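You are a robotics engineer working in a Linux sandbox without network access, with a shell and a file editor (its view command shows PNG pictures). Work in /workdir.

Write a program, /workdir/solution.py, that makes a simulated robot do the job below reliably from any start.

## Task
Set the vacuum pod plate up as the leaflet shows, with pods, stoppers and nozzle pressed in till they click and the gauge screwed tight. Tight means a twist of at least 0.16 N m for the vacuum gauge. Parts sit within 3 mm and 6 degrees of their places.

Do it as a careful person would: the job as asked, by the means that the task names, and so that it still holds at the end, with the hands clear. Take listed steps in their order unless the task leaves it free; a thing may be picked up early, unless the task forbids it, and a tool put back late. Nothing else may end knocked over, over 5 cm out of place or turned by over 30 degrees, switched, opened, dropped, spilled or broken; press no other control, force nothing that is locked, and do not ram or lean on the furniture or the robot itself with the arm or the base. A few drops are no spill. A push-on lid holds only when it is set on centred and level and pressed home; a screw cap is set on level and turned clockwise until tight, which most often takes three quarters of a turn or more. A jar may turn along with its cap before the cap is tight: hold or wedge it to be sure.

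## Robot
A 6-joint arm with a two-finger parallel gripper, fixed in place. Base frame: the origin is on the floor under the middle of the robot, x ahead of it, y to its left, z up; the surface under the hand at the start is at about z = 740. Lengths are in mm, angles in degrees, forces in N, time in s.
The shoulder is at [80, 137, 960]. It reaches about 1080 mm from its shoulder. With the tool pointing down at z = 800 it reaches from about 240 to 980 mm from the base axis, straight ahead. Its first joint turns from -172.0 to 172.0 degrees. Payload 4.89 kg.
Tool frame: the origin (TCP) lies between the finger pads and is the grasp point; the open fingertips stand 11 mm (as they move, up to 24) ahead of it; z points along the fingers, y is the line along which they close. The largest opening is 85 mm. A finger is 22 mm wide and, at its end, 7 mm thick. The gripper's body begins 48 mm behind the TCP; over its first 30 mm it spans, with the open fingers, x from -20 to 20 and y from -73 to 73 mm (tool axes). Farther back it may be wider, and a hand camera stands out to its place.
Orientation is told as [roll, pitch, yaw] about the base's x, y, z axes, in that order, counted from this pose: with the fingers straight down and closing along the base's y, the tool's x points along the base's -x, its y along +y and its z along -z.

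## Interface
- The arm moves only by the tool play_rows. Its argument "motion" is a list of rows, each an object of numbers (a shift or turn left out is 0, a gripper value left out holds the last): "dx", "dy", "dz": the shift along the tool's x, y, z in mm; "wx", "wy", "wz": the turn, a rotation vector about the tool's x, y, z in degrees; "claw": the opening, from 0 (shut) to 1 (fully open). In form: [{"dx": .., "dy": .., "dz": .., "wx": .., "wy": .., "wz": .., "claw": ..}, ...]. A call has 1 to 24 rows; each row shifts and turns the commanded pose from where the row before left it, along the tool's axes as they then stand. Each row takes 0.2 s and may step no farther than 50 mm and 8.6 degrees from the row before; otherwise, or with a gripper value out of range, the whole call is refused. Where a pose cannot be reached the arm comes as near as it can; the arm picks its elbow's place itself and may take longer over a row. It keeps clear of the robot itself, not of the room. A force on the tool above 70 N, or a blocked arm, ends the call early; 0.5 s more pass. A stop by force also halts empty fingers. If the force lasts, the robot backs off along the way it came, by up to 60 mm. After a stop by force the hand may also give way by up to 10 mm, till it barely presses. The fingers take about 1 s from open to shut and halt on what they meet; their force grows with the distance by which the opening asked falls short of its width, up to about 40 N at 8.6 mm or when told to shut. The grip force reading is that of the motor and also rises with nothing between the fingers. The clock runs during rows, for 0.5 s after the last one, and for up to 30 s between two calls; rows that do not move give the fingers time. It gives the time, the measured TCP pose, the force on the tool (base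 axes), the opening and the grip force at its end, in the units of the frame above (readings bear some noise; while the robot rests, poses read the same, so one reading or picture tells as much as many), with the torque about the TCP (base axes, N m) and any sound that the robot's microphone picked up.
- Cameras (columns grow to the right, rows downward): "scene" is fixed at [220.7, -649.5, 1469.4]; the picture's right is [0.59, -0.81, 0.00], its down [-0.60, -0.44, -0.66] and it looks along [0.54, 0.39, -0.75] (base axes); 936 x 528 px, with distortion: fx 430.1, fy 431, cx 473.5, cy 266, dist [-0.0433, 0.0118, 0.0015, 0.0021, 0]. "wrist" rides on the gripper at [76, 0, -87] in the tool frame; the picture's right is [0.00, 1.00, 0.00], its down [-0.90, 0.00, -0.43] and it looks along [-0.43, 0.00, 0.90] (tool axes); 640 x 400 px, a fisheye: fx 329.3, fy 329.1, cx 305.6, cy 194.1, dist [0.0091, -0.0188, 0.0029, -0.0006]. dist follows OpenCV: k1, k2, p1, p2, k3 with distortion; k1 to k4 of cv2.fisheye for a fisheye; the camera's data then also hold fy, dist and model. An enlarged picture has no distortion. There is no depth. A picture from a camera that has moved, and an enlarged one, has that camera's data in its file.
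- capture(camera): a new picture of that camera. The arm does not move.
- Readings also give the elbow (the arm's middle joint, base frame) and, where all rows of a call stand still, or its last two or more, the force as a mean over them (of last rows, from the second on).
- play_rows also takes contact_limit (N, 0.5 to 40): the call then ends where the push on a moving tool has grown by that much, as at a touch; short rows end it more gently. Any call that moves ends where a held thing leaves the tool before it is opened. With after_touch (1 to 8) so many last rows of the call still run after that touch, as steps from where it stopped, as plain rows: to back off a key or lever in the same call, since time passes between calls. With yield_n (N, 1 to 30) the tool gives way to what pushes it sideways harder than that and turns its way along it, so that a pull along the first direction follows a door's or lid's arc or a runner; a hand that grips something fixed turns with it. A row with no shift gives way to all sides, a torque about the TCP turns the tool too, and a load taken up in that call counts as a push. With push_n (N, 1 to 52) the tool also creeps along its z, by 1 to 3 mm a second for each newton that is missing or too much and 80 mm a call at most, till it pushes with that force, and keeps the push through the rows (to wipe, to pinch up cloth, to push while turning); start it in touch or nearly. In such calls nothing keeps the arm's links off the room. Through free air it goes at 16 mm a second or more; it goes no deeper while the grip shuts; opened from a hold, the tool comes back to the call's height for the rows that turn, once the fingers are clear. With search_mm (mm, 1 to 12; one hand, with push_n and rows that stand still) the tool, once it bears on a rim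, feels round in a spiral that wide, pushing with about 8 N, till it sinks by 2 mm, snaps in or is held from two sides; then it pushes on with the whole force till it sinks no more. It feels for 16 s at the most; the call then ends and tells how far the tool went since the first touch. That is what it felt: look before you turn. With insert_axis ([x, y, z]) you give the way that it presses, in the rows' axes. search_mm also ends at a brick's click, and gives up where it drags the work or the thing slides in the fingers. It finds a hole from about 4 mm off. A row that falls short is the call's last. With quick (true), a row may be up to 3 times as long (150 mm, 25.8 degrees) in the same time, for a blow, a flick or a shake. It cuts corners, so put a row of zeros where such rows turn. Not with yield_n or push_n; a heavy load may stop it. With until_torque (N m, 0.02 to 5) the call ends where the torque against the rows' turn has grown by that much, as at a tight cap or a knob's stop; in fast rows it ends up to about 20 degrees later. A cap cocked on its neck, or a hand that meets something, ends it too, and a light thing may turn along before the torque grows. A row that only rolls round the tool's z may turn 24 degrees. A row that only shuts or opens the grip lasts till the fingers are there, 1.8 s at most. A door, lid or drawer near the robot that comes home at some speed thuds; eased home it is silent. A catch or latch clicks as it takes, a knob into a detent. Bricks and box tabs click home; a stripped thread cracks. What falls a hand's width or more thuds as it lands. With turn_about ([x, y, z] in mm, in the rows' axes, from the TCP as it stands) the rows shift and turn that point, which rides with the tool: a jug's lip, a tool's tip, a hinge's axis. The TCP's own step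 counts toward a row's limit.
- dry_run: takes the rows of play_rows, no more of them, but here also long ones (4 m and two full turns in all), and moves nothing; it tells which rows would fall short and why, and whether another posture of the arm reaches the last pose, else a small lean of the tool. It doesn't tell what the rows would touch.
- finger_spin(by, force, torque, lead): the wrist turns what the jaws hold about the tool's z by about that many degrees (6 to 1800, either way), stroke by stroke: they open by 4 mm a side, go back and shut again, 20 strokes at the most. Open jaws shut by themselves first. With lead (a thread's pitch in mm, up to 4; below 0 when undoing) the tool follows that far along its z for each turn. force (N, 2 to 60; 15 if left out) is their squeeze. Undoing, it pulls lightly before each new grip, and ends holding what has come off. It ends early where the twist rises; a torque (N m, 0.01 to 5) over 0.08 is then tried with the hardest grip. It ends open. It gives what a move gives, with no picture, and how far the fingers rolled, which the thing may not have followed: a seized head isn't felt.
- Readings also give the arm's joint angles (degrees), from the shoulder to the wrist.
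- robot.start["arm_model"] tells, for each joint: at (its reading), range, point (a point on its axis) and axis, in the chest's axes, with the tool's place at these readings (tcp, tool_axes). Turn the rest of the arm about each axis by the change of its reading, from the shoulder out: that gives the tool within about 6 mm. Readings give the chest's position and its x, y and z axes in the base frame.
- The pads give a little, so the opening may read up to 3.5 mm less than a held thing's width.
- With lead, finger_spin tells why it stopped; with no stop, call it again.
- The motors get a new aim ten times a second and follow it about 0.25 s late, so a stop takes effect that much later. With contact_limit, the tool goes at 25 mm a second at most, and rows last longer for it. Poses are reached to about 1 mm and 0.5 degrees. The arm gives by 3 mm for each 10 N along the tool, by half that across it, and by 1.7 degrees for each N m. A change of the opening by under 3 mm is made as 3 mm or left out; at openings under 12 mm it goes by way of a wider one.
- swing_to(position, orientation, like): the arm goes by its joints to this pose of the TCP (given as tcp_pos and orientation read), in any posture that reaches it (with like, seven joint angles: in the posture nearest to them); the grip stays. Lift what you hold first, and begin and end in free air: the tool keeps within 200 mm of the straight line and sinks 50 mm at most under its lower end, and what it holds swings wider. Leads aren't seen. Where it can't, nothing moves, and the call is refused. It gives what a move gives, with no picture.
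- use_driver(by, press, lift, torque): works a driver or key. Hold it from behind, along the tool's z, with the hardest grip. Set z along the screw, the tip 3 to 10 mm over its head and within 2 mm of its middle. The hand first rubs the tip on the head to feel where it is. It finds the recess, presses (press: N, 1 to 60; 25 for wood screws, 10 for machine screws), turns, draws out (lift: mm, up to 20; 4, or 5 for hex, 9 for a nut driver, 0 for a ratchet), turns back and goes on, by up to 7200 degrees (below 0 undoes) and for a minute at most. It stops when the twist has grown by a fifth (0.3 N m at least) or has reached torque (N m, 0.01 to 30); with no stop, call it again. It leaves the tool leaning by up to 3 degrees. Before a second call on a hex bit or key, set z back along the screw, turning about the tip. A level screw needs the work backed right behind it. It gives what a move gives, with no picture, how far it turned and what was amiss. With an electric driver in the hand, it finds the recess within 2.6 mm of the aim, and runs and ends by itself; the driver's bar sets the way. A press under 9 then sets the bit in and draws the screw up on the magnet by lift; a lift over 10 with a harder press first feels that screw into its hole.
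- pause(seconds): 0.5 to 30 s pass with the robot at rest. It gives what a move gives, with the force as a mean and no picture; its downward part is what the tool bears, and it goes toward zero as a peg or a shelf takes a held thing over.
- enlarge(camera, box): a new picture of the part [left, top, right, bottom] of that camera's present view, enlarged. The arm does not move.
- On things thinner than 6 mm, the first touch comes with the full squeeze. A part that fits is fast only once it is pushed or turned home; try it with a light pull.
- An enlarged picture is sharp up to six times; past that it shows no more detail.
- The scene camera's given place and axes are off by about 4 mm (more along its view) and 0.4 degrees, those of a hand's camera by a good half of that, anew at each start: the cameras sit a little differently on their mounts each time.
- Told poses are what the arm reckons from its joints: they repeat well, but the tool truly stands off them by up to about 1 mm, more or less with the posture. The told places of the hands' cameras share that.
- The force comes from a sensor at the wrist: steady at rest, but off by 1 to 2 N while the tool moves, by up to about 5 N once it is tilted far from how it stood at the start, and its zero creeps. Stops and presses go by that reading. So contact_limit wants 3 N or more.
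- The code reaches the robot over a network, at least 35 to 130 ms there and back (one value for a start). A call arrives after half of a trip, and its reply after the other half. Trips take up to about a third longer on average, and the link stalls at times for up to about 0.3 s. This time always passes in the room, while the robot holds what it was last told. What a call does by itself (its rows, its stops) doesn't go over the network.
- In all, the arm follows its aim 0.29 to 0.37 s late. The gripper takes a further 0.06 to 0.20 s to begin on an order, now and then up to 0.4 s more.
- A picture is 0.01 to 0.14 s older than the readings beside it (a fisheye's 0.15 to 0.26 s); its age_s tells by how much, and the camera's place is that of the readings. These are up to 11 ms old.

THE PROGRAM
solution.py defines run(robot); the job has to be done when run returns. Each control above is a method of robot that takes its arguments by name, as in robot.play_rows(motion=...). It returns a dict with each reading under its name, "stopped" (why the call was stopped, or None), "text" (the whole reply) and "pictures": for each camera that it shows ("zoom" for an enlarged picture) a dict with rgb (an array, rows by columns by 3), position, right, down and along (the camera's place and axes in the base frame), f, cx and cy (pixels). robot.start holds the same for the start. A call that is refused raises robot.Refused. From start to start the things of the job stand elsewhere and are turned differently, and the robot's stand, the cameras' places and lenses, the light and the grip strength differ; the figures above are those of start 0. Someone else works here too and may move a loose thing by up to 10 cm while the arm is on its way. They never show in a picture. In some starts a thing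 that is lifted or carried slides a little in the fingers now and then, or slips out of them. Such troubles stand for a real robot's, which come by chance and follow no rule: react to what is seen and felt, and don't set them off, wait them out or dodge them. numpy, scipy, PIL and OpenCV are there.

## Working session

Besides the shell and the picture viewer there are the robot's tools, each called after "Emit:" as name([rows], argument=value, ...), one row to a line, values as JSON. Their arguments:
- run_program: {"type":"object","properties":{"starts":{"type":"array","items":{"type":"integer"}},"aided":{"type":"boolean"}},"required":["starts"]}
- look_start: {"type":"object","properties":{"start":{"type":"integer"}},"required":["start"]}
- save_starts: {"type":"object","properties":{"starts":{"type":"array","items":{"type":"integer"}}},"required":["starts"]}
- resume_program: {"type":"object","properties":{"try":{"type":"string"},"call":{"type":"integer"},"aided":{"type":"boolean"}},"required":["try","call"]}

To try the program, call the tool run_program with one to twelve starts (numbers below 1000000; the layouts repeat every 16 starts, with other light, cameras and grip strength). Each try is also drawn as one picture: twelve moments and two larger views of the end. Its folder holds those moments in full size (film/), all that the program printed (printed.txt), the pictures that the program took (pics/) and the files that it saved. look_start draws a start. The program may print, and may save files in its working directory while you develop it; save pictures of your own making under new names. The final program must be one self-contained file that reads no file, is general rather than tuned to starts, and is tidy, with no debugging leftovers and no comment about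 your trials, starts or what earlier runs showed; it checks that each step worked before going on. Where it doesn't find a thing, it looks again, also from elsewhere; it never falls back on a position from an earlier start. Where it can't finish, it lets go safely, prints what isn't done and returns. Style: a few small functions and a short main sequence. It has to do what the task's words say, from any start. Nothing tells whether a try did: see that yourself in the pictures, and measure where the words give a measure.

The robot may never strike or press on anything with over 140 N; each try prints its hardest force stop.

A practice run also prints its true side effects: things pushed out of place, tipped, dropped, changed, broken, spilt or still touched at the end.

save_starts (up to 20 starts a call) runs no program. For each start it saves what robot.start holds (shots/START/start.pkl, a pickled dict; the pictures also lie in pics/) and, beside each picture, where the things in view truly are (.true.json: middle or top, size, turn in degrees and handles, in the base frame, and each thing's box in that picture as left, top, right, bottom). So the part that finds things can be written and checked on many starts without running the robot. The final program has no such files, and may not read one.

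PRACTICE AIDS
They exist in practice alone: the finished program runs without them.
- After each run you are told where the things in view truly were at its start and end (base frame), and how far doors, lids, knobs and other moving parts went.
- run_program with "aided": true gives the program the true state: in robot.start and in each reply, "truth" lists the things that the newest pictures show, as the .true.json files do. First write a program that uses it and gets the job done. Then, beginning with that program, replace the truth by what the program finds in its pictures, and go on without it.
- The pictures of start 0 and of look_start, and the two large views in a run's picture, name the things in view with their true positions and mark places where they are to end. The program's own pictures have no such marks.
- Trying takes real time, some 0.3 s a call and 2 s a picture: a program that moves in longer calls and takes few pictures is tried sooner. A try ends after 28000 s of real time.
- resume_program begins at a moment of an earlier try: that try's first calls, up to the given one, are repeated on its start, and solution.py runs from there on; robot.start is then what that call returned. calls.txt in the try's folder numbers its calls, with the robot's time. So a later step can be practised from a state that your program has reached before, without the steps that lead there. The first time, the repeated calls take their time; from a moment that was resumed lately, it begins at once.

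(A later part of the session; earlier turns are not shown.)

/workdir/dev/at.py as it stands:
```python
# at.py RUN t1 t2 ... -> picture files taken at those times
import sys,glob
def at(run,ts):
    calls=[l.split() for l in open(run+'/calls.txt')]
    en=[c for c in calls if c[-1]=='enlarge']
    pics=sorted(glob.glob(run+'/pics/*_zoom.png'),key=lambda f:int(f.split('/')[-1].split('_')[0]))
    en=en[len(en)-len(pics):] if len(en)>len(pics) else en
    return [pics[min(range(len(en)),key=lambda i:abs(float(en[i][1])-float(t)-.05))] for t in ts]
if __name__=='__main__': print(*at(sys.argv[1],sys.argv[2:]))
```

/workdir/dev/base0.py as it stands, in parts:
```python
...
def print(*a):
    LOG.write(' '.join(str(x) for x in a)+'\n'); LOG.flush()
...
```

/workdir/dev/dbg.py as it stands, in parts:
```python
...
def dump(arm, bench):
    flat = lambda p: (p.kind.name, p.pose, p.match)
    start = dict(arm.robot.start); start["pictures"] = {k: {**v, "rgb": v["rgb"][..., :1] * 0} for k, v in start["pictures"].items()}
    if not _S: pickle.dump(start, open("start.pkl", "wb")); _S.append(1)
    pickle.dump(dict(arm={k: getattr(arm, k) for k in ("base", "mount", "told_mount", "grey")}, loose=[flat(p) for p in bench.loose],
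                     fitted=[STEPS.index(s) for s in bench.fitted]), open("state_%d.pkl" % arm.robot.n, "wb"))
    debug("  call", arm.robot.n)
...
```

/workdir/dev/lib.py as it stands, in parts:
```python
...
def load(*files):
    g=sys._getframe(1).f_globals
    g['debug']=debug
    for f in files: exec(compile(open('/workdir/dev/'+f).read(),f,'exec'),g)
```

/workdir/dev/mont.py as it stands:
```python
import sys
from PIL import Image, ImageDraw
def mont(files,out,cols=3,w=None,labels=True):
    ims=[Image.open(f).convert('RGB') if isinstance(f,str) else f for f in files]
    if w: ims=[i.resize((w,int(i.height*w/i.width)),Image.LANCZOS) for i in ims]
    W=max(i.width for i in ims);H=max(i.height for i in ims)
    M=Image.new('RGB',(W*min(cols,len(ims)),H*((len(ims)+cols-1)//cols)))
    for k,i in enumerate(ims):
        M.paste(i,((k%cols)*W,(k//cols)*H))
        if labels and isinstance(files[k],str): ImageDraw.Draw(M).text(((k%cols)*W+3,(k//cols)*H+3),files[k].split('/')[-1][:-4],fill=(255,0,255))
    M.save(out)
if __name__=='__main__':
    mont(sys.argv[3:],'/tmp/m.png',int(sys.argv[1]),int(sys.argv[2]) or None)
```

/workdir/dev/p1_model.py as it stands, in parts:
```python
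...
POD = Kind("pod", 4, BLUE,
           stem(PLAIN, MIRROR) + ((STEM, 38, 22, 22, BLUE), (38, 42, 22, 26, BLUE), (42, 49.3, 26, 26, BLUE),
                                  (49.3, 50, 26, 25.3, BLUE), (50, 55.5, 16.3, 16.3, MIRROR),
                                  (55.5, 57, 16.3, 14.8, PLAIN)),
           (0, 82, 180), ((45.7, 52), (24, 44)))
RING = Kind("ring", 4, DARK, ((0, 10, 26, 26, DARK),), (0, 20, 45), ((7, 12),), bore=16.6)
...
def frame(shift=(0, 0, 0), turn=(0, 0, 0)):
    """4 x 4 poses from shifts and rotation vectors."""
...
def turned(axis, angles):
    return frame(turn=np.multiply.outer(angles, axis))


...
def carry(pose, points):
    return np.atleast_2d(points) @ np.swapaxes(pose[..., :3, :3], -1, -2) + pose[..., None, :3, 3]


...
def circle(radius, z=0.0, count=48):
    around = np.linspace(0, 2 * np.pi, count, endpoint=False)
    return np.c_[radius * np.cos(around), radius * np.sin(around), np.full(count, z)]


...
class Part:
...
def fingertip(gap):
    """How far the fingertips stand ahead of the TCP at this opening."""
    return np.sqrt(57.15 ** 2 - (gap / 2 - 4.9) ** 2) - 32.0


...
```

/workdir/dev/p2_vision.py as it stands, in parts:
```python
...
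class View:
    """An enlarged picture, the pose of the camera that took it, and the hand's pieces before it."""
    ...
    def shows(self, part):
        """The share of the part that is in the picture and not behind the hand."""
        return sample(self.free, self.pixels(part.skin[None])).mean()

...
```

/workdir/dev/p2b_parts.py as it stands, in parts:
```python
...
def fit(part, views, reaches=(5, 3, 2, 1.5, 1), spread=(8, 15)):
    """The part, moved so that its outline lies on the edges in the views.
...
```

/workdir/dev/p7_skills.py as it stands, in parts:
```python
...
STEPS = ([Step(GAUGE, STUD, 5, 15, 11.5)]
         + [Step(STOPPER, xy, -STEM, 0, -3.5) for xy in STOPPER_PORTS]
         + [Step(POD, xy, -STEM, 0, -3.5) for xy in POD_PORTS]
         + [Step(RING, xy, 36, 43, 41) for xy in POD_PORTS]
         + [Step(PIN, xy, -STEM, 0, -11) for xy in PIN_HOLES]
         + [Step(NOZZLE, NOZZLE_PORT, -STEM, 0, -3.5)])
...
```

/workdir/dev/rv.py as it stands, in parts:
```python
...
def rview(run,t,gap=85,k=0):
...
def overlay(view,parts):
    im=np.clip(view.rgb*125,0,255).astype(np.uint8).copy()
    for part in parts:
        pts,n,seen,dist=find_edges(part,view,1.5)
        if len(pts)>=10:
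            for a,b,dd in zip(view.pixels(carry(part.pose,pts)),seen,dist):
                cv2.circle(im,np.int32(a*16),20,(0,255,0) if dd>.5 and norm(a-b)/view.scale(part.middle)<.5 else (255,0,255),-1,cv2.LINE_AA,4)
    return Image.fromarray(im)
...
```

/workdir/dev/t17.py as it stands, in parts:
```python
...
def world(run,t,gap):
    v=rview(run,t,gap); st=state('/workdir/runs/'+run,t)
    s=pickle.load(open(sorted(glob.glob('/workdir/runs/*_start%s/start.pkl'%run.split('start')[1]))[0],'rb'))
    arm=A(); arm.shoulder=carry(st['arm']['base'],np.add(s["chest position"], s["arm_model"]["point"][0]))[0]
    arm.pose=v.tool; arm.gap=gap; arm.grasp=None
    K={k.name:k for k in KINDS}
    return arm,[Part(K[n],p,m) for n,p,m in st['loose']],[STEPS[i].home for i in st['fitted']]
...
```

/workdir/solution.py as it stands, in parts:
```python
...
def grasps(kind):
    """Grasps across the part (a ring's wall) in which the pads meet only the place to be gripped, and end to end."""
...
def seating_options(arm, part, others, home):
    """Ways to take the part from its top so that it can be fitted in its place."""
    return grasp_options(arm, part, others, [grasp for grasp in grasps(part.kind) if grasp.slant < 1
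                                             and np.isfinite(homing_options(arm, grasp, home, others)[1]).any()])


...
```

```bash
cd /workdir/runs/021_start41; n=$(grep -n "STEP ring (-95, -60) 0" log.txt | cut -d: -f1); tail -n +$n log.txt | cut -c1-230 | head -110; ls k*.jpg | tail -32 | tr '\n' ' '; grep -n "force" calls.txt | head
```

```text
 709.6 STEP ring (-95, -60) 0
 709.6   call 351
 712.8 observed ring(330,1,-25 t1 a0 m0.84 v2) ring(335,-123,-24 t1 a-0 m0.75 v2)
 716.1 observed ring(330,1,-24 t1 a0 m0.84 v2)
 719.7 pick ring(330,1,-24 t2 a0 m0.84 v2) slant 0 12 cost 8.9 tool [ 0.03 -0.   -1.  ] y [-0.96 -0.27 -0.03]
 720.6   check 0.94 [ 0.12  0.1  -1.22] 2.5 0.97
 725.7   grip 0.7 11.9 28.4 [0.5, 0.5, -0.1]
 731.8   holes [0. 0. 0.]
 731.8   in hand 0.89 1 edge 0.9 0.9 [-0.77  0.1   0.68] [-2.1  -1.63 -0.  ] gap 11.9
 736.3   lowered 41.7 [0.28 0.83 5.76] [0.4, 0.5, -0.8] stopped in row 5: the force on the tool 
 739.7   felt 40.1 [-0.8  0.3 -1.5] stopped in row 3: the held thing left the tool; the commanded pose is now the measured one 
 746.7   checked ring 0.72 [1.98 2.99 3.79] 10.0
 750.8   checked ring 0.72 [1.88 2.9  3.74] 10.1
 754.5   checked ring 0.64 [1.51 2.28 3.25] 6.8
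 754.5 observed pin(-240,-55,11 t1 a-0 m0.86 v2) ring(-98,-55,29 t44 a-64 m0.62 v1)
 754.5 observed
 754.5 observed pin(-240,-55,10 t1 a0 m0.83 v2)
 754.5 observed
 754.5 SETBACK Setback('the ring does not sit right')
 754.5 STEP ring (-95, -60) 1
 754.5   call 379
 781.9 observed
 790.2 observed
 790.2 leaning? ring(-93,-57,44 t10 a56 m0.79 v2)
 801.2 observed nozzle(264,221,-26 t92 a-177 m0.79 v2)
 805.5 observed pin(-240,-55,12 t1 a0 m0.81 v2) pin(-300,-55,11 t1 a-0 m0.77 v2)
 814.6 observed pin(-240,-55,12 t1 a-0 m0.89 v2) ring(-93,-57,45 t10 a50 m0.78 v2)
 825.1 pick ring(-93,-57,45 t11 a46 m0.79 v2) slant 0 12 cost 14.5 tool [-0.14 -0.14 -0.98] y [-0.05 -0.99  0.15]
 826.0   check 0.79 [-0.28 -0.14 -0.7 ] 0.6 0.97
 831.2   grip 0.2 11.9 28.8 [-0.4, 0.7, -0.6]
 835.2   holes [0. 0. 0.]
 835.2   in hand 0.89 1 edge 0.89 0.89 [-0.78  0.17  0.47] [-0.25  0.32 -0.  ] gap 11.9
 839.4   lowered 47.5 [-0.08 -0.7  11.47] [-1.0, -0.2, 1.9] stopped in row 3: the force on the tool 
 845.9   felt 44.6 [ 2.2  3.9 -2.9] stopped in row 3: the force on the tool passed its limit at 70 N (the readings are from after the stop); the commanded pose is now the measured one 
 848.5   holes [0. 0. 0.]
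 848.5   in hand 0.24 10 edge 0.0 0.26 [2.48 1.15 0.22] [ 0.92 -4.22  0.01] gap 0.0
 848.5 SETBACK Setback('the ring is not to be seen in the fingers')
 848.5 STEP ring (-95, -60) 2
 858.2 observed pin(-300,-55,11 t1 a0 m0.85 v2) pin(-240,-55,11 t1 a0 m0.89 v2) pin(-360,-55,10 t1 a0 m0.86 v2) ring(-83,-52,29 t36 a-154 m0.61 v1)
 868.1 observed pin(-240,-55,10 t1 a-0 m0.81 v2) pin(-360,-54,10 t1 a-0 m0.65 v2)
 868.1 leaning? ring(-84,-52,44 t21 a33 m0.76 v2)
 868.1   call 416
 877.0 observed pin(-240,-55,11 t1 a-0 m0.80 v2) pin(-300,-55,11 t1 a-0 m0.75 v2)
 884.0 observed pin(-240,-55,11 t1 a-0 m0.81 v2) pin(-300,-54,10 t1 a-0 m0.76 v2)
 891.3 observed
 898.6 pick ring(-84,-53,44 t20 a34 m0.78 v2) slant 0 12 cost 15.1 tool [-0.28 -0.19 -0.94] y [ 0.56 -0.83  0.  ]
 899.5   check 0.83 [-0.48 -0.5  -0.44] 3.2 0.97
 904.6   grip 0.4 0.0 20.7 [-0.4, 1.5, -1.0]
 907.5 SETBACK Setback('the fingers did not get hold of the ring')
 907.5 STEP ring (-95, -60) 3
 907.5   call 430
 909.3 observed pin(-240,-55,12 t1 a0 m0.85 v2)
 916.4 observed pin(-240,-55,12 t1 a0 m0.87 v2)
 923.8 observed ring(-84,-43,29 t20 a42 m0.67 v1)
 923.8 RIVAL ring(-84,-42,29 t19 a49 m0.31 v2) ring(-86,-48,44 t23 a51 m0.76 v2)
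 933.0 pick ring(-86,-48,44 t23 a51 m0.76 v2) slant 0 12 cost 13.7 tool [-0.24 -0.3  -0.92] y [ 0.78 -0.63  0.  ]
 933.9   check 0.82 [-0.26 -0.44 -0.7 ] 1.9 0.97
 939.2   grip -0.1 0.0 22.0 [-0.6, 1.6, -0.2]
 942.1 SETBACK Setback('the fingers did not get hold of the ring')
 942.1 STEP ring (-95, -60) 4
 942.1   call 444
 943.9 observed pin(-240,-55,10 t1 a0 m0.84 v2)
 950.9 observed pin(-240,-55,11 t1 a0 m0.85 v2)
 959.5 observed
 967.9 pick ring(-89,-44,42 t26 a67 m0.76 v2) slant 0 12 cost 14.7 tool [-0.17 -0.41 -0.9 ] y [ 0.85 -0.53  0.08]
 968.8   check 0.82 [-0.64 -0.76 -0.45] 1.6 0.97
 974.1   grip 0.3 0.0 21.0 [-0.2, 1.7, -0.9]
 976.8 SETBACK Setback('the fingers did not get hold of the ring')
 976.8 STEP ring (-95, -60) 5
 976.8   call 458
 978.6 observed pin(-240,-55,10 t1 a0 m0.84 v2)
 985.5 observed pin(-300,-55,10 t2 a0 m0.79 v2) pin(-240,-55,10 t1 a0 m0.84 v2)
 994.1 observed ring(-62,-12,5 t1 a-0 m0.61 v1)
 994.1 RIVAL ring(-88,-45,46 t35 a66 m0.34 v2) ring(-59,-43,14 t68 a41 m0.38 v2)
1003.3 observed pin(-240,-55,11 t1 a-0 m0.80 v2) ring(-62,-12,5 t2 a-0 m0.61 v2)
1003.3 RIVAL ring(-87,-48,46 t29 a56 m0.31 v2) ring(-57,-42,41 t78 a94 m0.42 v2)
1013.0 observed
1013.0 RIVAL ring(-89,-47,45 t26 a67 m0.31 v2) ring(-67,-34,28 t87 a74 m0.41 v2)
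1021.6 observed
1021.6 RIVAL ring(-92,-47,48 t27 a71 m0.24 v2) ring(-62,-33,24 t80 a79 m0.45 v2)
1021.6 SETBACK Setback('the ring is not where it was')
1021.6 STEP ring (-95, -60) 6
1021.6   call 470
1028.8 observed
1037.1 observed ring(335,-122,-24 t1 a-0 m0.75 v2)
1039.8 observed ring(335,-122,-24 t1 a0 m0.87 v2)
1043.0 pick ring(335,-122,-24 t1 a0 m0.88 v2) slant 0 12 cost 9.5 tool [ 0.02 -0.01 -1.  ] y [-0.8   0.6  -0.02]
1043.9   check 0.91 [-0.08  0.19 -0.54] 2.0 0.97
1049.1   grip 0.2 12.2 28.3 [0.0, 1.3, -0.2]
1054.9   holes [0. 0. 0.]
1054.9   in hand 0.87 1 edge 0.91 0.91 [-0.75  0.3   0.59] [-1.54 -1.37 -0.  ] gap 12.2
1059.5   lowered 40.7 [-0.36  0.42  4.64] [0.6, 1.0, -0.3] stopped in row 5: the force on the tool 
1066.3   checked ring 0.73 [-0.33 -0.23  0.8 ] 1.2
1066.3 STEP ring (-15, -60) 0
1066.3   call 495
1068.2 observed pin(-300,-55,10 t1 a0 m0.82 v2) pin(-240,-54,12 t1 a0 m0.81 v2) pin(-360,-55,11 t0 a-0 m0.86 v2)
1075.7 observed
1084.6 observed pin(-360,-56,10 t1 a0 m0.86 v2)
1092.5 observed pin(-360,-55,11 t0 a-0 m0.86 v2) pin(-300,-55,11 t0 a-0 m0.86 v2) pin(-240,-55,11 t0 a-0 m0.87 v2)
1100.6 observed
1104.0 observed pin(-241,-55,11 t0 a-0 m0.87 v2) pin(-360,-56,12 t1 a-0 m0.89 v2) pin(-301,-55,11 t1 a-0 m0.85 v2)
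1110.0 observed pin(-300,-55,10 t1 a0 m0.87 v2) ring(-61,-12,6 t2 a0 m0.66 v1)
1119.5 observed
1119.5 leaning? ring(-47,11,-10 t71 a45 m0.47 v2)
1126.8 observed ring(-58,-12,9 t2 a-0 m0.65 v1)
1133.6 observed
1133.6 leaning? ring(-63,-9,-0 t33 a-86 m0.44 v2)
1140.9 observed nozzle(264,221,-26 t92 a-177 m0.70 v2)
1146.5 observed nozzle(264,220,-26 t92 a-177 m0.76 v2)
1151.7 observed nozzle(263,222,-28 t95 a-178 m0.75 v2)
k025_pick_518.jpg k026_held_526.jpg k027_held_535.jpg k028_pick_554.jpg k029_held_562.jpg k030_held_566.jpg k031_pick_583.jpg k032_held_594.jpg k033_check_609.jpg k034_pick_624.jpg k035_held_632.jpg k036_held_634.jpg k037_pick_650.jpg k038_held_661.jpg k039_check_673.jpg k040_pick_687.jpg k041_held_698.jpg k042_check_709.jpg k043_pick_720.jpg k044_held_731.jpg k045_check_746.jpg k046_check_750.jpg k047_check_754.jpg k048_pick_826.jpg k049_held_835.jpg k050_held_848.jpg k051_pick_899.jpg k052_pick_933.jpg k053_pick_968.jpg k054_pick_1043.jpg k055_held_1054.jpg k056_check_1066.jpg 
```

```bash
cd /workdir/dev; python3 mont.py 4 440 ../runs/021_start41/k04[3-9]*.jpg ../runs/021_start41/k05[0-3]*.jpg $(python3 at.py ../runs/021_start41 1003.3)
```

```text
(no output)
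```

View /tmp/m.png

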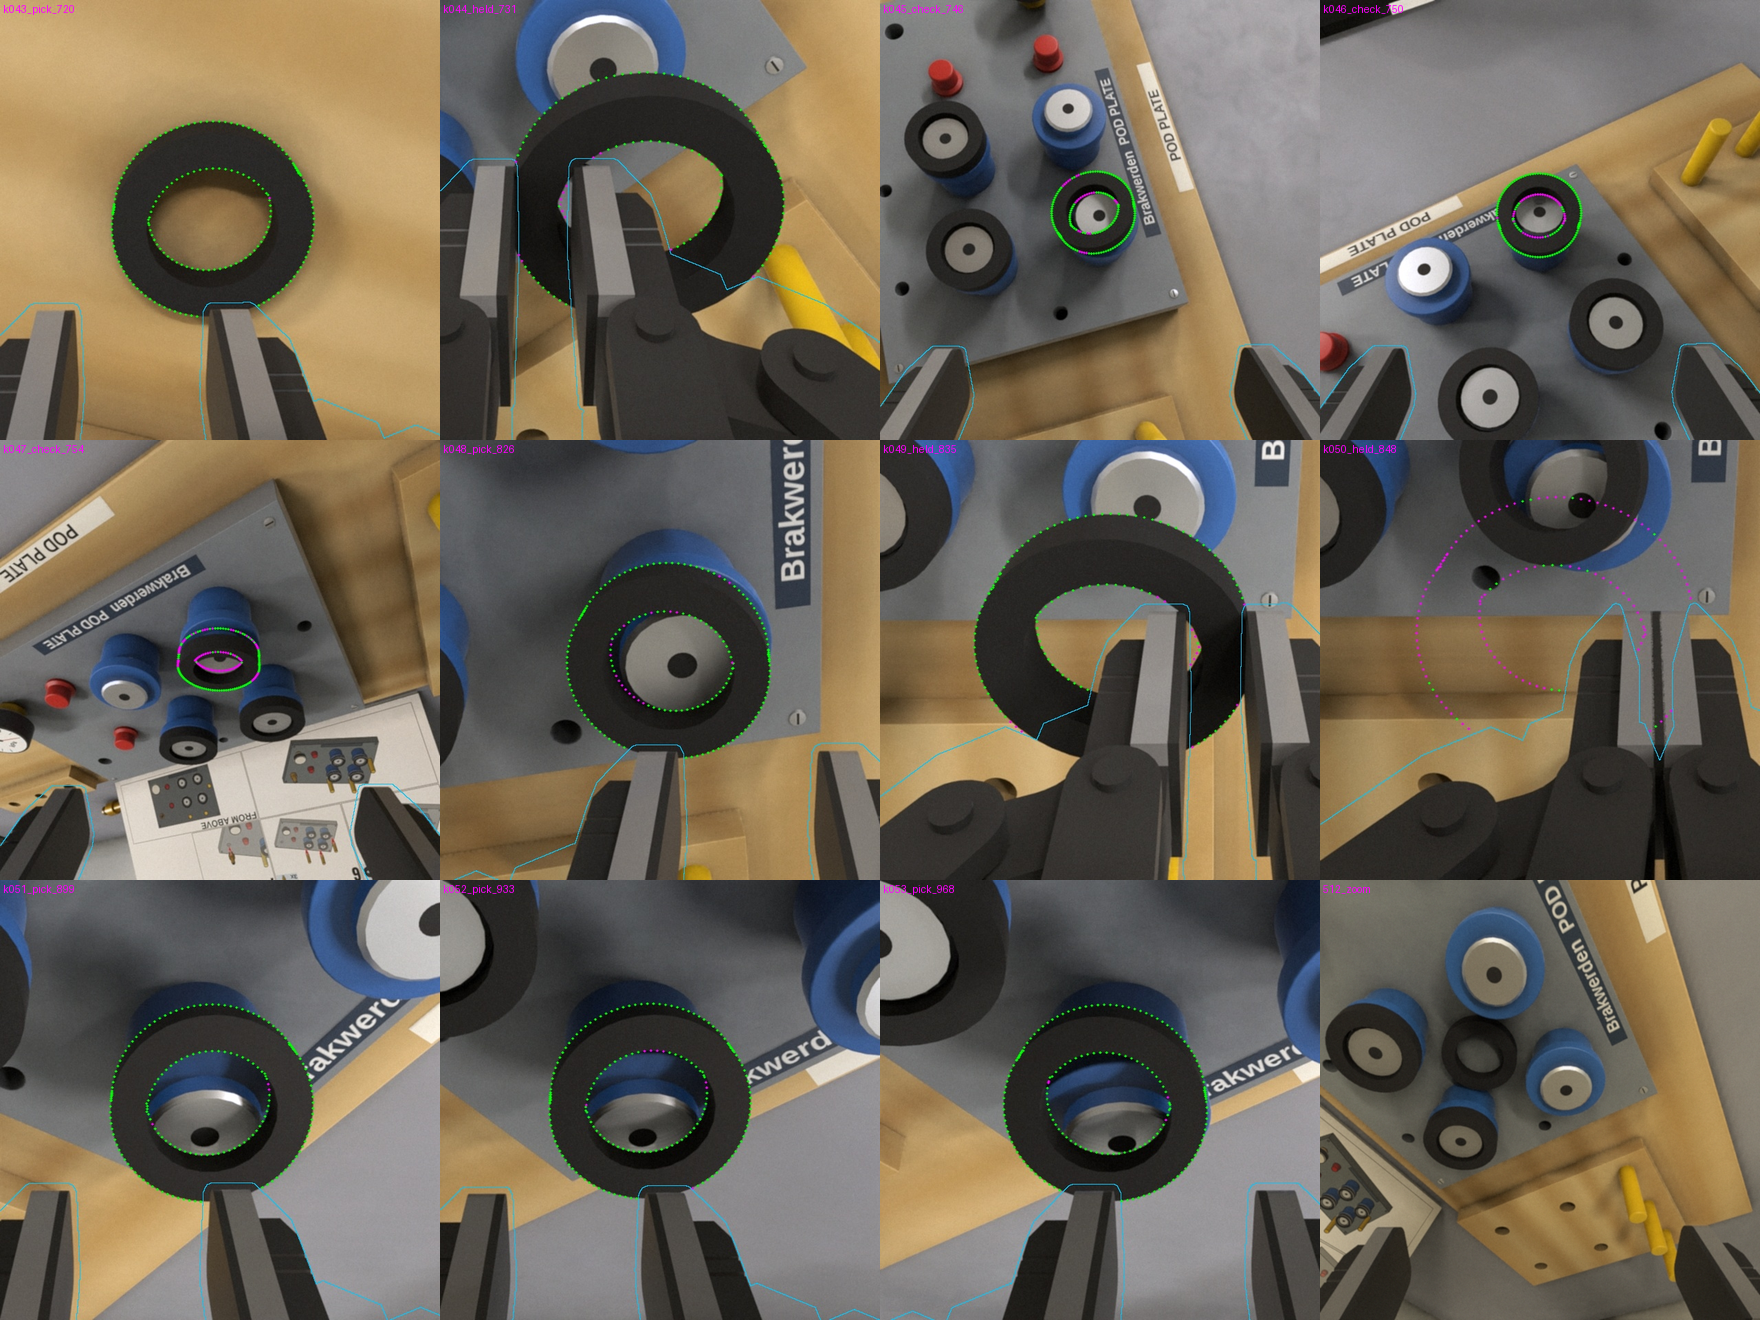

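```bash
cd /workdir/runs; for f in 01[58]*/log.txt 021*/log.txt; do awk -v f=$f '/STEP ring/{r=1} /STEP (pin|nozzle)/{r=0} r&&/holes/{h=$0; sub(/.*holes/,"",h)} r&&/in hand/{ih=$0; sub(/.*edge [^ ]* [^ ]*/,"",ih)} r&&/lowered/{l=$0; sub(/.*lowered/,"",l); sub(/stopped.*/,"",l)} r&&/felt/{l=l" FELT "$3} r&&/checked/{c=$0; sub(/.*ring/,"",c); print substr(f,1,11), substr(h,1,20), "|", l, "|", c; l=""}' $f; done | cut -c1-170 > /tmp/rings.txt; wc -l /tmp/rings.txt; grep FELT /tmp/rings.txt; awk -F'|' '{split($2,a," "); print a[1]}' /tmp/rings.txt | sort -n | tr '\n' ' '; grep -c "\[0. 0. 0.\]" /tmp/rings.txt
```

```text
102 /tmp/rings.txt
018_start26  [-0.02 -0.09  0.  ] |  41.6 [0.01 1.07 5.56] [-0.2, 0.2, -0.3]  FELT 37.6 |  0.77 [-0.39 -0.51  0.18] 1.5
018_start27  [0. 0. 0.] |  41.4 [-0.13  0.18  5.36] [-0.6, -0.9, -0.1]  FELT 37.5 |  0.8 [-0.28 -0.45  0.3 ] 0.9
018_start30  [ 0.04  0.02 -0.  ] |  42.1 [-0.01  0.19  6.03] [-0.5, 0.2, 0.1]  FELT 36.3 |  0.78 [-0.16 -0.73 -0.49] 0.6
021_start32  [0. 0. 0.] |  41.3 [-0.06  0.21  5.27] [-0.2, -0.8, 0.2]  FELT 39.7 |  0.69 [-0.6  -0.15  1.14] 0.6
021_start41  [0. 0. 0.] |  41.7 [0.28 0.83 5.76] [0.4, 0.5, -0.8]  FELT 40.1 |  0.72 [1.98 2.99 3.79] 10.0
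021_start46  [0. 0. 0.] |  41.4 [-0.52  0.37  5.38] [0.0, 0.6, -0.1]  FELT 37.4 |  0.7 [-0.77  0.23  0.86] 0.2
021_start47  [0. 0. 0.] |  41.6 [ 0.58 -0.3   5.71] [-0.3, -0.5, -0.9]  FELT 39.4 |  0.76 [-0.36  0.26  0.91] 1.2
  35.6 35.8 35.9 35.9 36.0 36.0 36.1 36.1 36.1 36.3 36.3 36.4 36.4 36.4 36.5 36.5 36.5 36.5 36.5 36.6 36.6 36.6 36.6 36.7 36.7 36.7 36.7 36.7 36.7 36.7 36.8 36.8 36.8 36.8 36.9 36.9 36.9 37.0 37.0 37.0 37.0 37.1 37.1 37.1 37.1 37.2 37.2 37.2 37.2 37.2 37.3 37.3 37.3 37.3 37.3 37.3 37.4 37.4 37.4 37.4 37.6 37.6 37.6 37.7 37.8 37.8 37.9 38.1 38.3 38.3 38.7 39.1 39.1 39.7 40.2 40.2 40.2 40.4 40.5 40.5 40.5 40.6 40.6 40.7 40.7 40.8 40.8 40.8 41.0 41.0 41.0 41.1 41.2 41.3 41.4 41.4 41.6 41.6 41.7 42.1 20
```

```bash
cd /workdir/dev; cat > t31.py <<'E'
from t17 import *
arm,loose,fitted=world('021_start41',716.1,85)
p=[q for q in loose if q.kind is RING][0]; others=[q for q in loose+fitted if q is not p]
o=seating_options(arm,p,others,STEPS[9].home)
for c,t,g in sorted(o,key=lambda x:x[0])[:4]+sorted(o,key=lambda x:x[0])[40:160:20]: print(round(c,1),g.cost,'tip in ring frame',carry(inv(g.held.pose),fingertip(12)*Z))
print(sorted({(round(g.slant),round(carry(inv(g.held.pose),fingertip(12)*Z)[0,2],1)) for g in grasps(RING)}))
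E
python3 t31.py; cat x_ring.py | head -40; sort -t'|' -k2 -n /tmp/rings.txt | awk 'NR%3==0' | cut -c1-150
```

```text
9.2 5.2 tip in ring frame [[ -0.  -19.6   5.5]]
9.3 5.2 tip in ring frame [[ -0.  -19.6   5.5]]
9.4 5.2 tip in ring frame [[ -0.  -19.6   5.5]]
9.5 5.2 tip in ring frame [[ -0.  -19.6   5.5]]
10.8 6.800000000000001 tip in ring frame [[  0.  -19.6   7.5]]
11.2 5.2 tip in ring frame [[ -0.  -19.6   5.5]]
11.7 6.800000000000001 tip in ring frame [[ 0.  19.6  7.5]]
12.4 5.2 tip in ring frame [[-0.  19.6  5.5]]
13.2 5.2 tip in ring frame [[-0.  19.6  5.5]]
14.1 6.800000000000001 tip in ring frame [[ 0.  19.6  7.5]]
[(0, np.float64(3.0)), (0, np.float64(5.5)), (0, np.float64(7.5)), (10, np.float64(5.5))]

def run(robot):
    robot.start = {**pickle.load(open('/workdir/shots/2/start.pkl','rb')), **robot.start, **robot.capture(camera='wrist')}
    arm = Arm(robot)
    def say(tag):
        r = arm.reading; debug(tag, r["tcp_pos"], "gap", r["finger_gap"], "grip", r["grip_force"], r["contact_force"], str(r["stopped"])[:60])
    def shot(tag):
        pic = robot.enlarge(camera="wrist", box=[170, 90, 440, 360])["pictures"]["zoom"]
        _N[0] += 1; cv2.imwrite("k%03d_%s.jpg" % (_N[0], tag), pic["rgb"][..., ::-1])
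    say("start"); low = arm.pose.copy()
    for gap, up in ((44, 0), (44, 1.5), (40, 1.5), (36, 1.5), (44, 3), (40, 3)):
        arm.slide(shifted(low, up * Z), rest=1)
        arm.set_gap(gap); arm.play([STILL]); say(f"shut {gap} {up}")
        arm.slide(shifted(arm.pose, 45 * Z), step=12); say("  lifted"); shot(f"g{gap}_{up}")
        arm.slide(shifted(low, up * Z), step=12, rest=1); arm.set_gap(65)
    # by the wall
    arm.slide(shifted(low, 20 * Z)); arm.set_gap(22)
    side = low @ frame(19.2 * Y)
    arm.slide(shifted(side, 20 * Z), rest=1)
    for up in (4, 6, 8):
        arm.slide(shifted(side, up * Z), contact_limit=6); say(f"wall {up}")
        arm.set_gap(0); arm.play([STILL]); say("  shut")
        arm.slide(shifted(arm.pose, 45 * Z), step=12); say("  lifted"); shot(f"wall_{up}")
        arm.slide(shifted(side, up * Z), step=12, rest=1); arm.set_gap(22); say("  open")
018_start28  [0.25 0.29 0.  ] [0 |  35.6 [-0.05  0.11 -0.53] [0.1, 0.6, 3.2] None |  0.78 [ 0.   -0.05  0.04] 1.4
021_start37  [0.48 0.06 0.  ] [0 |  35.9 [ 0.22  0.2  -0.07] [0.5, -0.6, 2.7] None |  0.76 [-0.6   0.35  0.36] 1.9
015_start24  0 None |  36.1 [-0.01  0.08  0.07] [0.9, -0.4, 1.2]  |  0.75 [ 0.03 -0.47  0.64] 1.4
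015_start24  0 None |  36.3 [-0.05  0.4   0.22] [0.0, -0.1, 5.3] None |  0.78 [-0.08 -0.05  1.14] 1.9
021_start34  [0. 0. 0.] |  36.4 [-0.01  0.56  0.45] [-1.1, 0.0, 6.3] None |  0.72 [0.42 0.09 0.52] 1.9
015_start24  2 [-0.8  -0.12  0.  |  36.5 [0.84 0.53 0.44] [1.8, -0.9, 4.9] None |  0.76 [0.16 0.15 0.38] 1.6
018_start33  [0.07 0.2  0.  ] [0 |  36.5 [0.25 0.33 0.48] [0.1, -0.8, 1.3]  |  0.74 [-0.51 -0.3  -0.06] 1.5
021_start38  [ 0.29 -0.06  0.  ] |  36.6 [ 0.55 -0.18  0.57] [-1.8, -0.5, 7.2] None |  0.78 [-0.26 -0.47 -0.09] 0.8
018_start20  [ 0.12 -0.36 -0.  ] |  36.7 [-0.37  0.13  0.58] [-1.7, 0.4, 5.5] None |  0.77 [ 0.11 -0.23 -0.28] 1.4
018_start28  [0.21 0.31 0.  ] [0 |  36.7 [-0.54  0.63  0.65] [-0.9, 0.3, 3.9] None |  0.81 [-0.46  0.53 -0.06] 0.6
015_start7/  0 None |  36.8 [-0.03 -0.14  0.79] [-1.8, -0.4, 4.8] None |  0.79 [-0.64  0.32  0.39] 0.8
021_start38  [-0.22  0.18  0.  ] |  36.8 [-0.22  0.37  0.74] [-1.3, 0.2, 6.9] None |  0.81 [-0.54  0.41  0.22] 1.3
021_start40  [-0.07 -0.17  0.  ] |  36.9 [0.28 0.19 0.98] [-0.1, -1.1, 0.7]  |  0.78 [ 0.09 -0.38 -0.23] 0.4
018_start45  [0.12 0.04 0.  ] [0 |  37.0 [-0.19  0.11  0.99] [-0.1, 0.2, 0.5]  |  0.8 [ 0.06 -0.38  0.76] 0.6
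021_start32  [-0.05 -0.07  0.  ] |  37.1 [-0.32 -0.43  1.1 ] [-0.2, -0.6, 0.7]  |  0.75 [0.04 0.69 0.12] 2.0
018_start33  [-0.08  0.04  0.  ] |  37.2 [0.26 0.1  1.11] [0.3, -0.1, 1.2]  |  0.77 [-0.53  0.12  0.21] 1.4
021_start39  [0.38 0.08 0.  ] [0 |  37.2 [ 0.18 -0.    1.29] [0.0, 0.1, -0.4]  |  0.78 [-0.12 -0.02  0.76] 1.9
018_start30  [ 0.64 -0.29  0.  ] |  37.3 [-0.44 -0.19  1.18] [-0.3, -0.4, 0.3]  |  0.78 [-0.7  -0.23  0.14] 1.5
021_start47  [-0.13 -0.15  0.  ] |  37.3 [-0.01  0.36  1.19] [0.5, 0.2, 0.4]  |  0.77 [-0.19 -0.76  0.22] 0.4
015_start21  1 [-0.14  0.08  0.  |  37.4 [-0.32  0.43  1.4 ] [0.3, 0.3, 1.9]  |  0.78 [0.37 0.29 0.37] 1.4
015_start21  2 [0.19 0.36 0.  ] |  37.6 [-0.16  0.3   1.72] [-1.6, 0.2, 6.7] None |  0.74 [0.13 0.11 0.05] 1.1
015_start22  1 [-1.62 -0.47  0.  |  37.7 [ 0.21 -0.23  1.65] [0.3, -0.1, 2.4]  |  0.75 [ 0.61 -0.44  1.05] 1.2
018_start26  [-0.11 -0.05  0.  ] |  37.9 [-0.    0.17  1.82] [-0.2, 0.3, 0.7]  |  0.8 [-0.02 -0.49  0.26] 1.4
018_start20  [0. 0. 0.] |  38.3 [0.66 0.   2.35] [0.2, 0.9, 1.4]  |  0.75 [-0.46  0.02  0.17] 2.1
018_start31  [ 0.07 -0.05  0.  ] |  39.1 [ 0.46 -0.05  3.18] [0.2, 0.0, -0.5]  |  0.76 [-0.04 -0.22 -0.27] 0.4
015_start7/  2 [0.1  0.17 0.  ] |  40.2 [0.04 0.34 4.1 ] [0.9, -0.3, -0.4]  |  0.81 [ 0.02 -0.01  0.55] 0.8
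018_start27  [0. 0. 0.] |  40.5 [ 0.19 -0.27  4.33] [-1.2, -0.5, 0.2]  |  0.74 [-0.43 -0.25  0.2 ] 0.7
018_start35  [-0.22  0.02  0.  ] |  40.6 [0.03 0.01 4.59] [0.0, -0.4, 0.1]  |  0.73 [-0.86 -0.28  0.24] 0.4
021_start41  [0. 0. 0.] |  40.7 [-0.36  0.42  4.64] [0.6, 1.0, -0.3]  |  0.73 [-0.33 -0.23  0.8 ] 1.2
021_start46  [-0.02  0.04  0.  ] |  40.8 [-0.37  0.46  4.8 ] [-1.0, 0.4, -0.7]  |  0.79 [-0.25 -0.23  0.48] 0.6
018_start27  [-0.03  0.1   0.  ] |  41.0 [-0.32  0.05  4.93] [-0.6, -0.5, -0.4]  |  0.78 [-0.41 -0.03  0.71] 0.8
021_start32  [0. 0. 0.] |  41.3 [-0.06  0.21  5.27] [-0.2, -0.8, 0.2]  FELT 39.7 |  0.69 [-0.6  -0.15  1.14] 0.6
018_start26  [-0.02 -0.09  0.  ] |  41.6 [0.01 1.07 5.56] [-0.2, 0.2, -0.3]  FELT 37.6 |  0.77 [-0.39 -0.51  0.18] 1.5
018_start30  [ 0.04  0.02 -0.  ] |  42.1 [-0.01  0.19  6.03] [-0.5, 0.2, 0.1]  FELT 36.3 |  0.78 [-0.16 -0.73 -0.49] 0.6
```

```bash
cd /workdir/dev; cat > t32.py <<'E'
from rv import *
load('p7_skills.py')
import re
def nums(s): return np.array([float(x) for x in re.findall(r'-?\d+\.?\d*',s)])
def ring_guess(v):
    best=None
    for wall in (-19.6,19.6):
        held=frame((0,wall,fingertip(12)-1.5))@turned(Y,180)@frame(-7*Z)
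        p=fit(Part(RING,v.tool@held),[v],spread=(3,6))
        if best is None or p.match>best.match: best=p
    return best
rows=[]
for run in sorted(glob.glob('/workdir/runs/0[12][18]_start*')):
    run=run.split('/')[-1]; step=None
    for l in open('/workdir/runs/%s/log.txt'%run):
        t=float(l.split()[0])
        if 'STEP' in l: step=nums(l.split('ring')[1])[:2] if 'STEP ring' in l else None; hol=np.zeros(3)
        if step is None: continue
        if 'holes' in l: h=nums(l.split('holes')[1].split(']')[0]); hol=hol+h; seen=h.any()
        if 'in hand' in l: th=t
        if 'lowered' in l:
            n=nums(l.split('lowered')[1]); foot,exe=n[0],n[1:3]
            v=rview(run,th,12); ring=ring_guess(v)
            v.hand=v.hand+[np.c_[carry(ring.pose,np.vstack([circle(r,z,24)[[k,(k+1)%24,(k+2)%24]] for r in (16.6,26) for z in (0,10)])),np.full(12,.5)] for k in range(0,24,2)]
            v2=View(dict(rgb=v.raw,f=v.f,cx=v.centre[0],cy=v.centre[1]),v.pose,v.grey,v.hand)
            home=Part(POD,frame((*step,-14))@frame(hol))
            pod=fit(home,[v2],(3,2,1,1),(3,.05))
            top=carry(pod.pose,55*Z)[0]; top=top+(top-v.eye)*(41-top[2])/(top-v.eye)[2]
            miss=(top-carry(home.pose,55*Z)[0])[:2]
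            rows.append((foot,run,step,seen,miss,exe,pod.match,v2.shows(pod),v.tool[:2,0],(inv(v.tool)@ring.pose)[1,3]))
            if len(rows)%6==0: overlay(v2,[pod]).save('/tmp/pod%02d.png'%(len(rows)//6))
pickle.dump(rows,open('/tmp/rows.pkl','wb'))
for foot,run,step,seen,miss,exe,m,sh,x,wall in sorted(rows,key=lambda r:r[0]): print(foot,run[4:],step,int(seen),'miss',miss,'%.2f'%norm(miss),'exe',exe,'%.2f'%norm(miss-exe),'m%.2f'%m,'%.2f'%sh,'cam',x.round(1),'%d'%wall)
E
python3 t32.py | cut -c1-150; python3 mont.py 4 400 /tmp/pod0[1-8].png
```

```text
35.6 start28 [-95. -60.] 1 miss [0.04 0.12] 0.12 exe [-0.05  0.11] 0.10 m0.95 0.80 cam [-0.5 -0.9] -19
35.9 start37 [-95.  25.] 1 miss [-0.12  0.31] 0.33 exe [0.22 0.2 ] 0.36 m0.87 0.76 cam [-0.9 -0.5] -19
35.9 start37 [-15.  25.] 1 miss [-0.35  0.3 ] 0.46 exe [ 0.4  -0.02] 0.81 m0.91 0.77 cam [-0.9 -0.5] -20
36.0 start37 [-95. -60.] 1 miss [-0.12  0.08] 0.14 exe [ 0.02 -0.26] 0.37 m0.91 0.77 cam [-0.6 -0.8] -20
36.1 start28 [-15.  25.] 1 miss [-0.11  0.02] 0.11 exe [-0.11  0.08] 0.06 m0.96 0.82 cam [-0.2 -1. ] 20
36.1 start34 [-15.  25.] 1 miss [-0.23  0.21] 0.31 exe [-0.09 -0.05] 0.30 m0.95 0.77 cam [ 0.8 -0.6] 20
36.3 start33 [-15.  25.] 1 miss [-0.12  0.01] 0.12 exe [-0.19  0.42] 0.41 m0.93 0.79 cam [-0.6 -0.8] 19
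36.4 start30 [-95.  25.] 1 miss [ 0.48 -0.11] 0.49 exe [ 0.24 -0.24] 0.28 m0.94 0.78 cam [-0.8 -0.6] 19
36.4 start34 [-95. -60.] 0 miss [-0.    0.23] 0.23 exe [-0.01  0.56] 0.33 m0.96 0.77 cam [ 0.8 -0.6] 20
36.4 start38 [-15. -60.] 0 miss [-0.13  0.19] 0.23 exe [0.34 0.35] 0.50 m0.97 0.77 cam [ 0.6 -0.8] 19
36.5 start28 [-15. -60.] 1 miss [-0.31  0.  ] 0.31 exe [-0.16 -0.26] 0.30 m0.93 0.80 cam [-0.3 -0.9] 20
36.5 start30 [-95. -60.] 1 miss [-0.27 -0.37] 0.46 exe [-0.18 -0.22] 0.18 m0.94 0.77 cam [-0.6 -0.8] -20
36.5 start33 [-95. -60.] 1 miss [ 0.06 -0.03] 0.06 exe [0.25 0.33] 0.40 m0.95 0.80 cam [-0.8 -0.6] 20
36.6 start38 [-95.  25.] 1 miss [-0.16  0.13] 0.21 exe [ 0.55 -0.18] 0.78 m0.91 0.79 cam [0.5 0.9] 20
36.6 start41 [-15.  25.] 1 miss [ 0.   -0.02] 0.02 exe [-0.99  0.1 ] 1.00 m0.96 0.81 cam [ 0.8 -0.6] 20
36.7 start20 [-95.  25.] 1 miss [0.05 0.29] 0.29 exe [-0.38  0.62] 0.54 m0.94 0.79 cam [-0.8 -0.6] -19
36.7 start20 [-15.  25.] 1 miss [-0.2  -0.04] 0.21 exe [-0.37  0.13] 0.24 m0.94 0.79 cam [-0.5 -0.9] 20
36.7 start20 [-95. -60.] 1 miss [-0.07  0.16] 0.18 exe [-0.23  0.25] 0.18 m0.95 0.76 cam [-0.8 -0.6] 20
36.7 start28 [-95.  25.] 1 miss [0.13 0.17] 0.22 exe [-0.54  0.63] 0.81 m0.94 0.80 cam [-0.3 -0.9] -19
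36.7 start31 [-15.  25.] 1 miss [-0.13  0.06] 0.14 exe [0.46 0.02] 0.59 m0.92 0.81 cam [-0.5 -0.9] 20
36.7 start37 [-15. -60.] 0 miss [-0.5 -0.1] 0.51 exe [0.33 0.45] 0.99 m0.90 0.79 cam [-0.8 -0.6] -19
36.8 start31 [-95.  25.] 1 miss [0.07 0.06] 0.10 exe [ 0.19 -0.  ] 0.14 m0.92 0.79 cam [-0.5 -0.9] -19
36.8 start34 [-15. -60.] 1 miss [-0.38 -0.17] 0.42 exe [-0.31  0.7 ] 0.87 m0.96 0.78 cam [ 1.  -0.2] -20
36.8 start38 [-15.  25.] 1 miss [-0.11 -0.09] 0.14 exe [-0.22  0.37] 0.48 m0.89 0.77 cam [0.9 0.5] 19
36.9 start26 [-95.  25.] 1 miss [0.09 0.14] 0.16 exe [0.3 0. ] 0.25 m0.92 0.78 cam [-0.5 -0.9] -19
36.9 start40 [-15.  25.] 1 miss [-0.51 -0.17] 0.54 exe [0.28 0.19] 0.87 m0.89 0.76 cam [-0.8 -0.6] 19
37.0 start35 [-95.  25.] 1 miss [-0.11  0.2 ] 0.23 exe [0.44 0.69] 0.74 m0.92 0.78 cam [-0.8 -0.6] -19
37.0 start45 [-15.  25.] 1 miss [-0.11 -0.04] 0.12 exe [-0.19  0.11] 0.17 m0.97 0.79 cam [ 0.5 -0.9] 20
37.0 start32 [-95.  25.] 1 miss [-0.14  0.05] 0.15 exe [ 0.2  -0.08] 0.36 m0.88 0.79 cam [-0.6 -0.8] -19
37.1 start31 [-95. -60.] 1 miss [ 0.11 -0.01] 0.11 exe [ 0.08 -0.16] 0.15 m0.93 0.81 cam [-0.5 -0.9] -19
37.1 start32 [-15. -60.] 1 miss [-0.11 -0.04] 0.12 exe [-0.32 -0.43] 0.44 m0.90 0.80 cam [0.8 0.6] 20
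37.1 start39 [-15.  25.] 1 miss [-0.06 -0.07] 0.10 exe [0.07 0.01] 0.16 m0.94 0.75 cam [-0.3 -0.9] 19
37.1 start47 [-95.  25.] 1 miss [-0.15  0.04] 0.15 exe [ 0.63 -0.04] 0.78 m0.85 0.61 cam [-0.5 -0.9] -19
37.2 start33 [-95.  25.] 1 miss [-0.1   0.12] 0.16 exe [0.26 0.1 ] 0.36 m0.93 0.80 cam [-0.6 -0.8] -19
37.2 start45 [-95.  25.] 1 miss [-0.16 -0.01] 0.16 exe [0.03 0.29] 0.35 m0.97 0.79 cam [ 0.8 -0.6] 20
37.2 start34 [-95.  25.] 1 miss [-0.07  0.19] 0.21 exe [-0.38  0.81] 0.69 m0.95 0.77 cam [ 0.8 -0.6] 20
37.2 start39 [-95. -60.] 1 miss [-0.31 -0.08] 0.32 exe [ 0.18 -0.  ] 0.49 m0.92 0.77 cam [-0.6 -0.8] -19
37.2 start40 [-95.  25.] 1 miss [-0.01  0.09] 0.09 exe [ 0.19 -0.07] 0.25 m0.90 0.77 cam [-0.5 -0.9] -19
37.3 start30 [-15.  25.] 1 miss [-0.13 -0.18] 0.23 exe [-0.44 -0.19] 0.31 m0.92 0.78 cam [-0.9 -0.5] -20
37.3 start35 [-15.  25.] 1 miss [-0.51 -0.03] 0.51 exe [-0.02  0.37] 0.64 m0.97 0.78 cam [ 0.5 -0.9] 19
37.3 start45 [-95. -60.] 0 miss [-0.34 -0.03] 0.34 exe [-0.07 -0.26] 0.35 m0.96 0.77 cam [ 0.8 -0.6] 20
37.3 start47 [-15.  25.] 1 miss [-0.01 -0.08] 0.08 exe [-0.01  0.36] 0.44 m0.93 0.81 cam [-0.5 -0.9] 20
37.3 start47 [-95. -60.] 1 miss [-0.02 -0.07] 0.07 exe [ 0.52 -0.11] 0.54 m0.80 0.57 cam [-0.5 -0.9] -19
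37.4 start27 [-95.  25.] 0 miss [-0.16  0.3 ] 0.34 exe [0.01 0.58] 0.33 m0.90 0.82 cam [-0.5 -0.9] -19
37.4 start46 [-95.  25.] 1 miss [-0.1  -0.05] 0.11 exe [-0.23 -0.13] 0.15 m0.96 0.80 cam [ 0.9 -0.5] 20
37.6 start39 [-15. -60.] 0 miss [-0.54  0.18] 0.57 exe [0.35 0.37] 0.91 m0.88 0.78 cam [-0.8 -0.6] -19
37.6 start46 [-15.  25.] 1 miss [-0.25 -0.23] 0.34 exe [-0.66  0.11] 0.53 m0.96 0.80 cam [ 0.9 -0.3] 20
37.8 start38 [-95. -60.] 1 miss [-0.09 -0.03] 0.09 exe [-0.39 -0.54] 0.59 m0.90 0.79 cam [0.6 0.8] 19
37.8 start40 [-15. -60.] 0 miss [-0.09 -0.1 ] 0.13 exe [ 0.13 -0.07] 0.23 m0.97 0.78 cam [ 0.6 -0.8] 19
37.9 start26 [-15.  25.] 1 miss [-0.11 -0.14] 0.18 exe [-0.    0.17] 0.33 m0.96 0.79 cam [ 0.3 -0.9] 20
38.1 start32 [-15.  25.] 1 miss [-0.17 -0.09] 0.20 exe [-0.68  0.03] 0.52 m0.96 0.80 cam [ 0.6 -0.8] 20
38.3 start20 [-15. -60.] 0 miss [ 0.05 -0.07] 0.09 exe [0.66 0.  ] 0.61 m0.92 0.82 cam [-0.8 -0.6] -20
38.7 start40 [-95. -60.] 0 miss [-0.29  0.09] 0.31 exe [-0.31  0.74] 0.65 m0.96 0.78 cam [ 0.6 -0.8] 20
39.1 start31 [-15. -60.] 1 miss [ 0.11 -0.09] 0.14 exe [ 0.46 -0.05] 0.36 m0.91 0.79 cam [-0.9 -0.3] 19
40.2 start45 [-15. -60.] 0 miss [-0.35  0.33] 0.48 exe [-0.36 -0.27] 0.60 m0.96 0.81 cam [ 0.5 -0.9] 20
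40.4 start26 [-95. -60.] 0 miss [ 0.49 -0.51] 0.71 exe [-0.41  0.6 ] 1.43 m0.96 0.80 cam [1. 0.] -19
40.5 start27 [-95. -60.] 0 miss [-0.55 -0.48] 0.73 exe [ 0.19 -0.27] 0.77 m0.96 0.78 cam [ 0.8 -0.6] 19
40.5 start33 [-15. -60.] 1 miss [ 0.2  -0.22] 0.30 exe [ 0.41 -0.13] 0.23 m0.93 0.78 cam [-0.9 -0.3] 20
40.5 start39 [-95.  25.] 0 miss [-0.28  0.  ] 0.28 exe [0.51 0.11] 0.80 m0.87 0.78 cam [-0.5 -0.9] -19
40.6 start35 [-95. -60.] 0 miss [-0.87  0.09] 0.87 exe [-0.06  0.03] 0.81 m0.97 0.78 cam [ 0.8 -0.6] 19
40.6 start35 [-15. -60.] 1 miss [-0.73  0.08] 0.74 exe [0.03 0.01] 0.77 m0.89 0.77 cam [0.8 0.6] 20
40.7 start41 [-95. -60.] 0 miss [-0.52  0.  ] 0.52 exe [-0.36  0.42] 0.45 m0.82 0.56 cam [ 0.6 -0.8] 20
40.8 start41 [-95.  25.] 1 miss [0.01 0.05] 0.05 exe [-0.14  0.08] 0.16 m0.96 0.81 cam [ 0.8 -0.6] 19
40.8 start46 [-15. -60.] 1 miss [-0.64  0.02] 0.64 exe [-0.37  0.46] 0.52 m0.96 0.80 cam [ 0.9 -0.3] -19
41.0 start27 [-15.  25.] 1 miss [-0.39 -0.16] 0.42 exe [-0.32  0.05] 0.22 m0.97 0.79 cam [ 0.5 -0.9] 20
41.3 start32 [-95. -60.] 0 miss [-0.08 -0.2 ] 0.22 exe [-0.06  0.21] 0.41 m0.84 0.56 cam [ 0.8 -0.6] 20
41.4 start27 [-15. -60.] 0 miss [-0.53 -0.1 ] 0.54 exe [-0.13  0.18] 0.49 m0.97 0.77 cam [ 0.5 -0.9] 19
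41.4 start46 [-95. -60.] 0 miss [-0.61  0.01] 0.61 exe [-0.52  0.37] 0.38 m0.96 0.81 cam [ 0.8 -0.6] 19
41.6 start26 [-15. -60.] 1 miss [-0.11 -0.5 ] 0.51 exe [0.01 1.07] 1.57 m0.89 0.80 cam [0.8 0.6] 20
41.6 start47 [-15. -60.] 0 miss [0.39 0.11] 0.41 exe [ 0.58 -0.3 ] 0.46 m0.86 0.82 cam [-0.8 -0.6] -19
41.7 start41 [-95. -60.] 0 miss [ 0.04 -0.16] 0.17 exe [0.28 0.83] 1.02 m0.96 0.80 cam [ 0.8 -0.6] 19
42.1 start30 [-15. -60.] 1 miss [ 0.31 -0.65] 0.72 exe [-0.01  0.19] 0.90 m0.92 0.78 cam [-1.   0.2] 20
47.5 start41 [-95. -60.] 0 miss [ 0.14 -0.34] 0.37 exe [-0.08 -0.7 ] 0.42 m0.84 0.55 cam [1. 0.] -19
```

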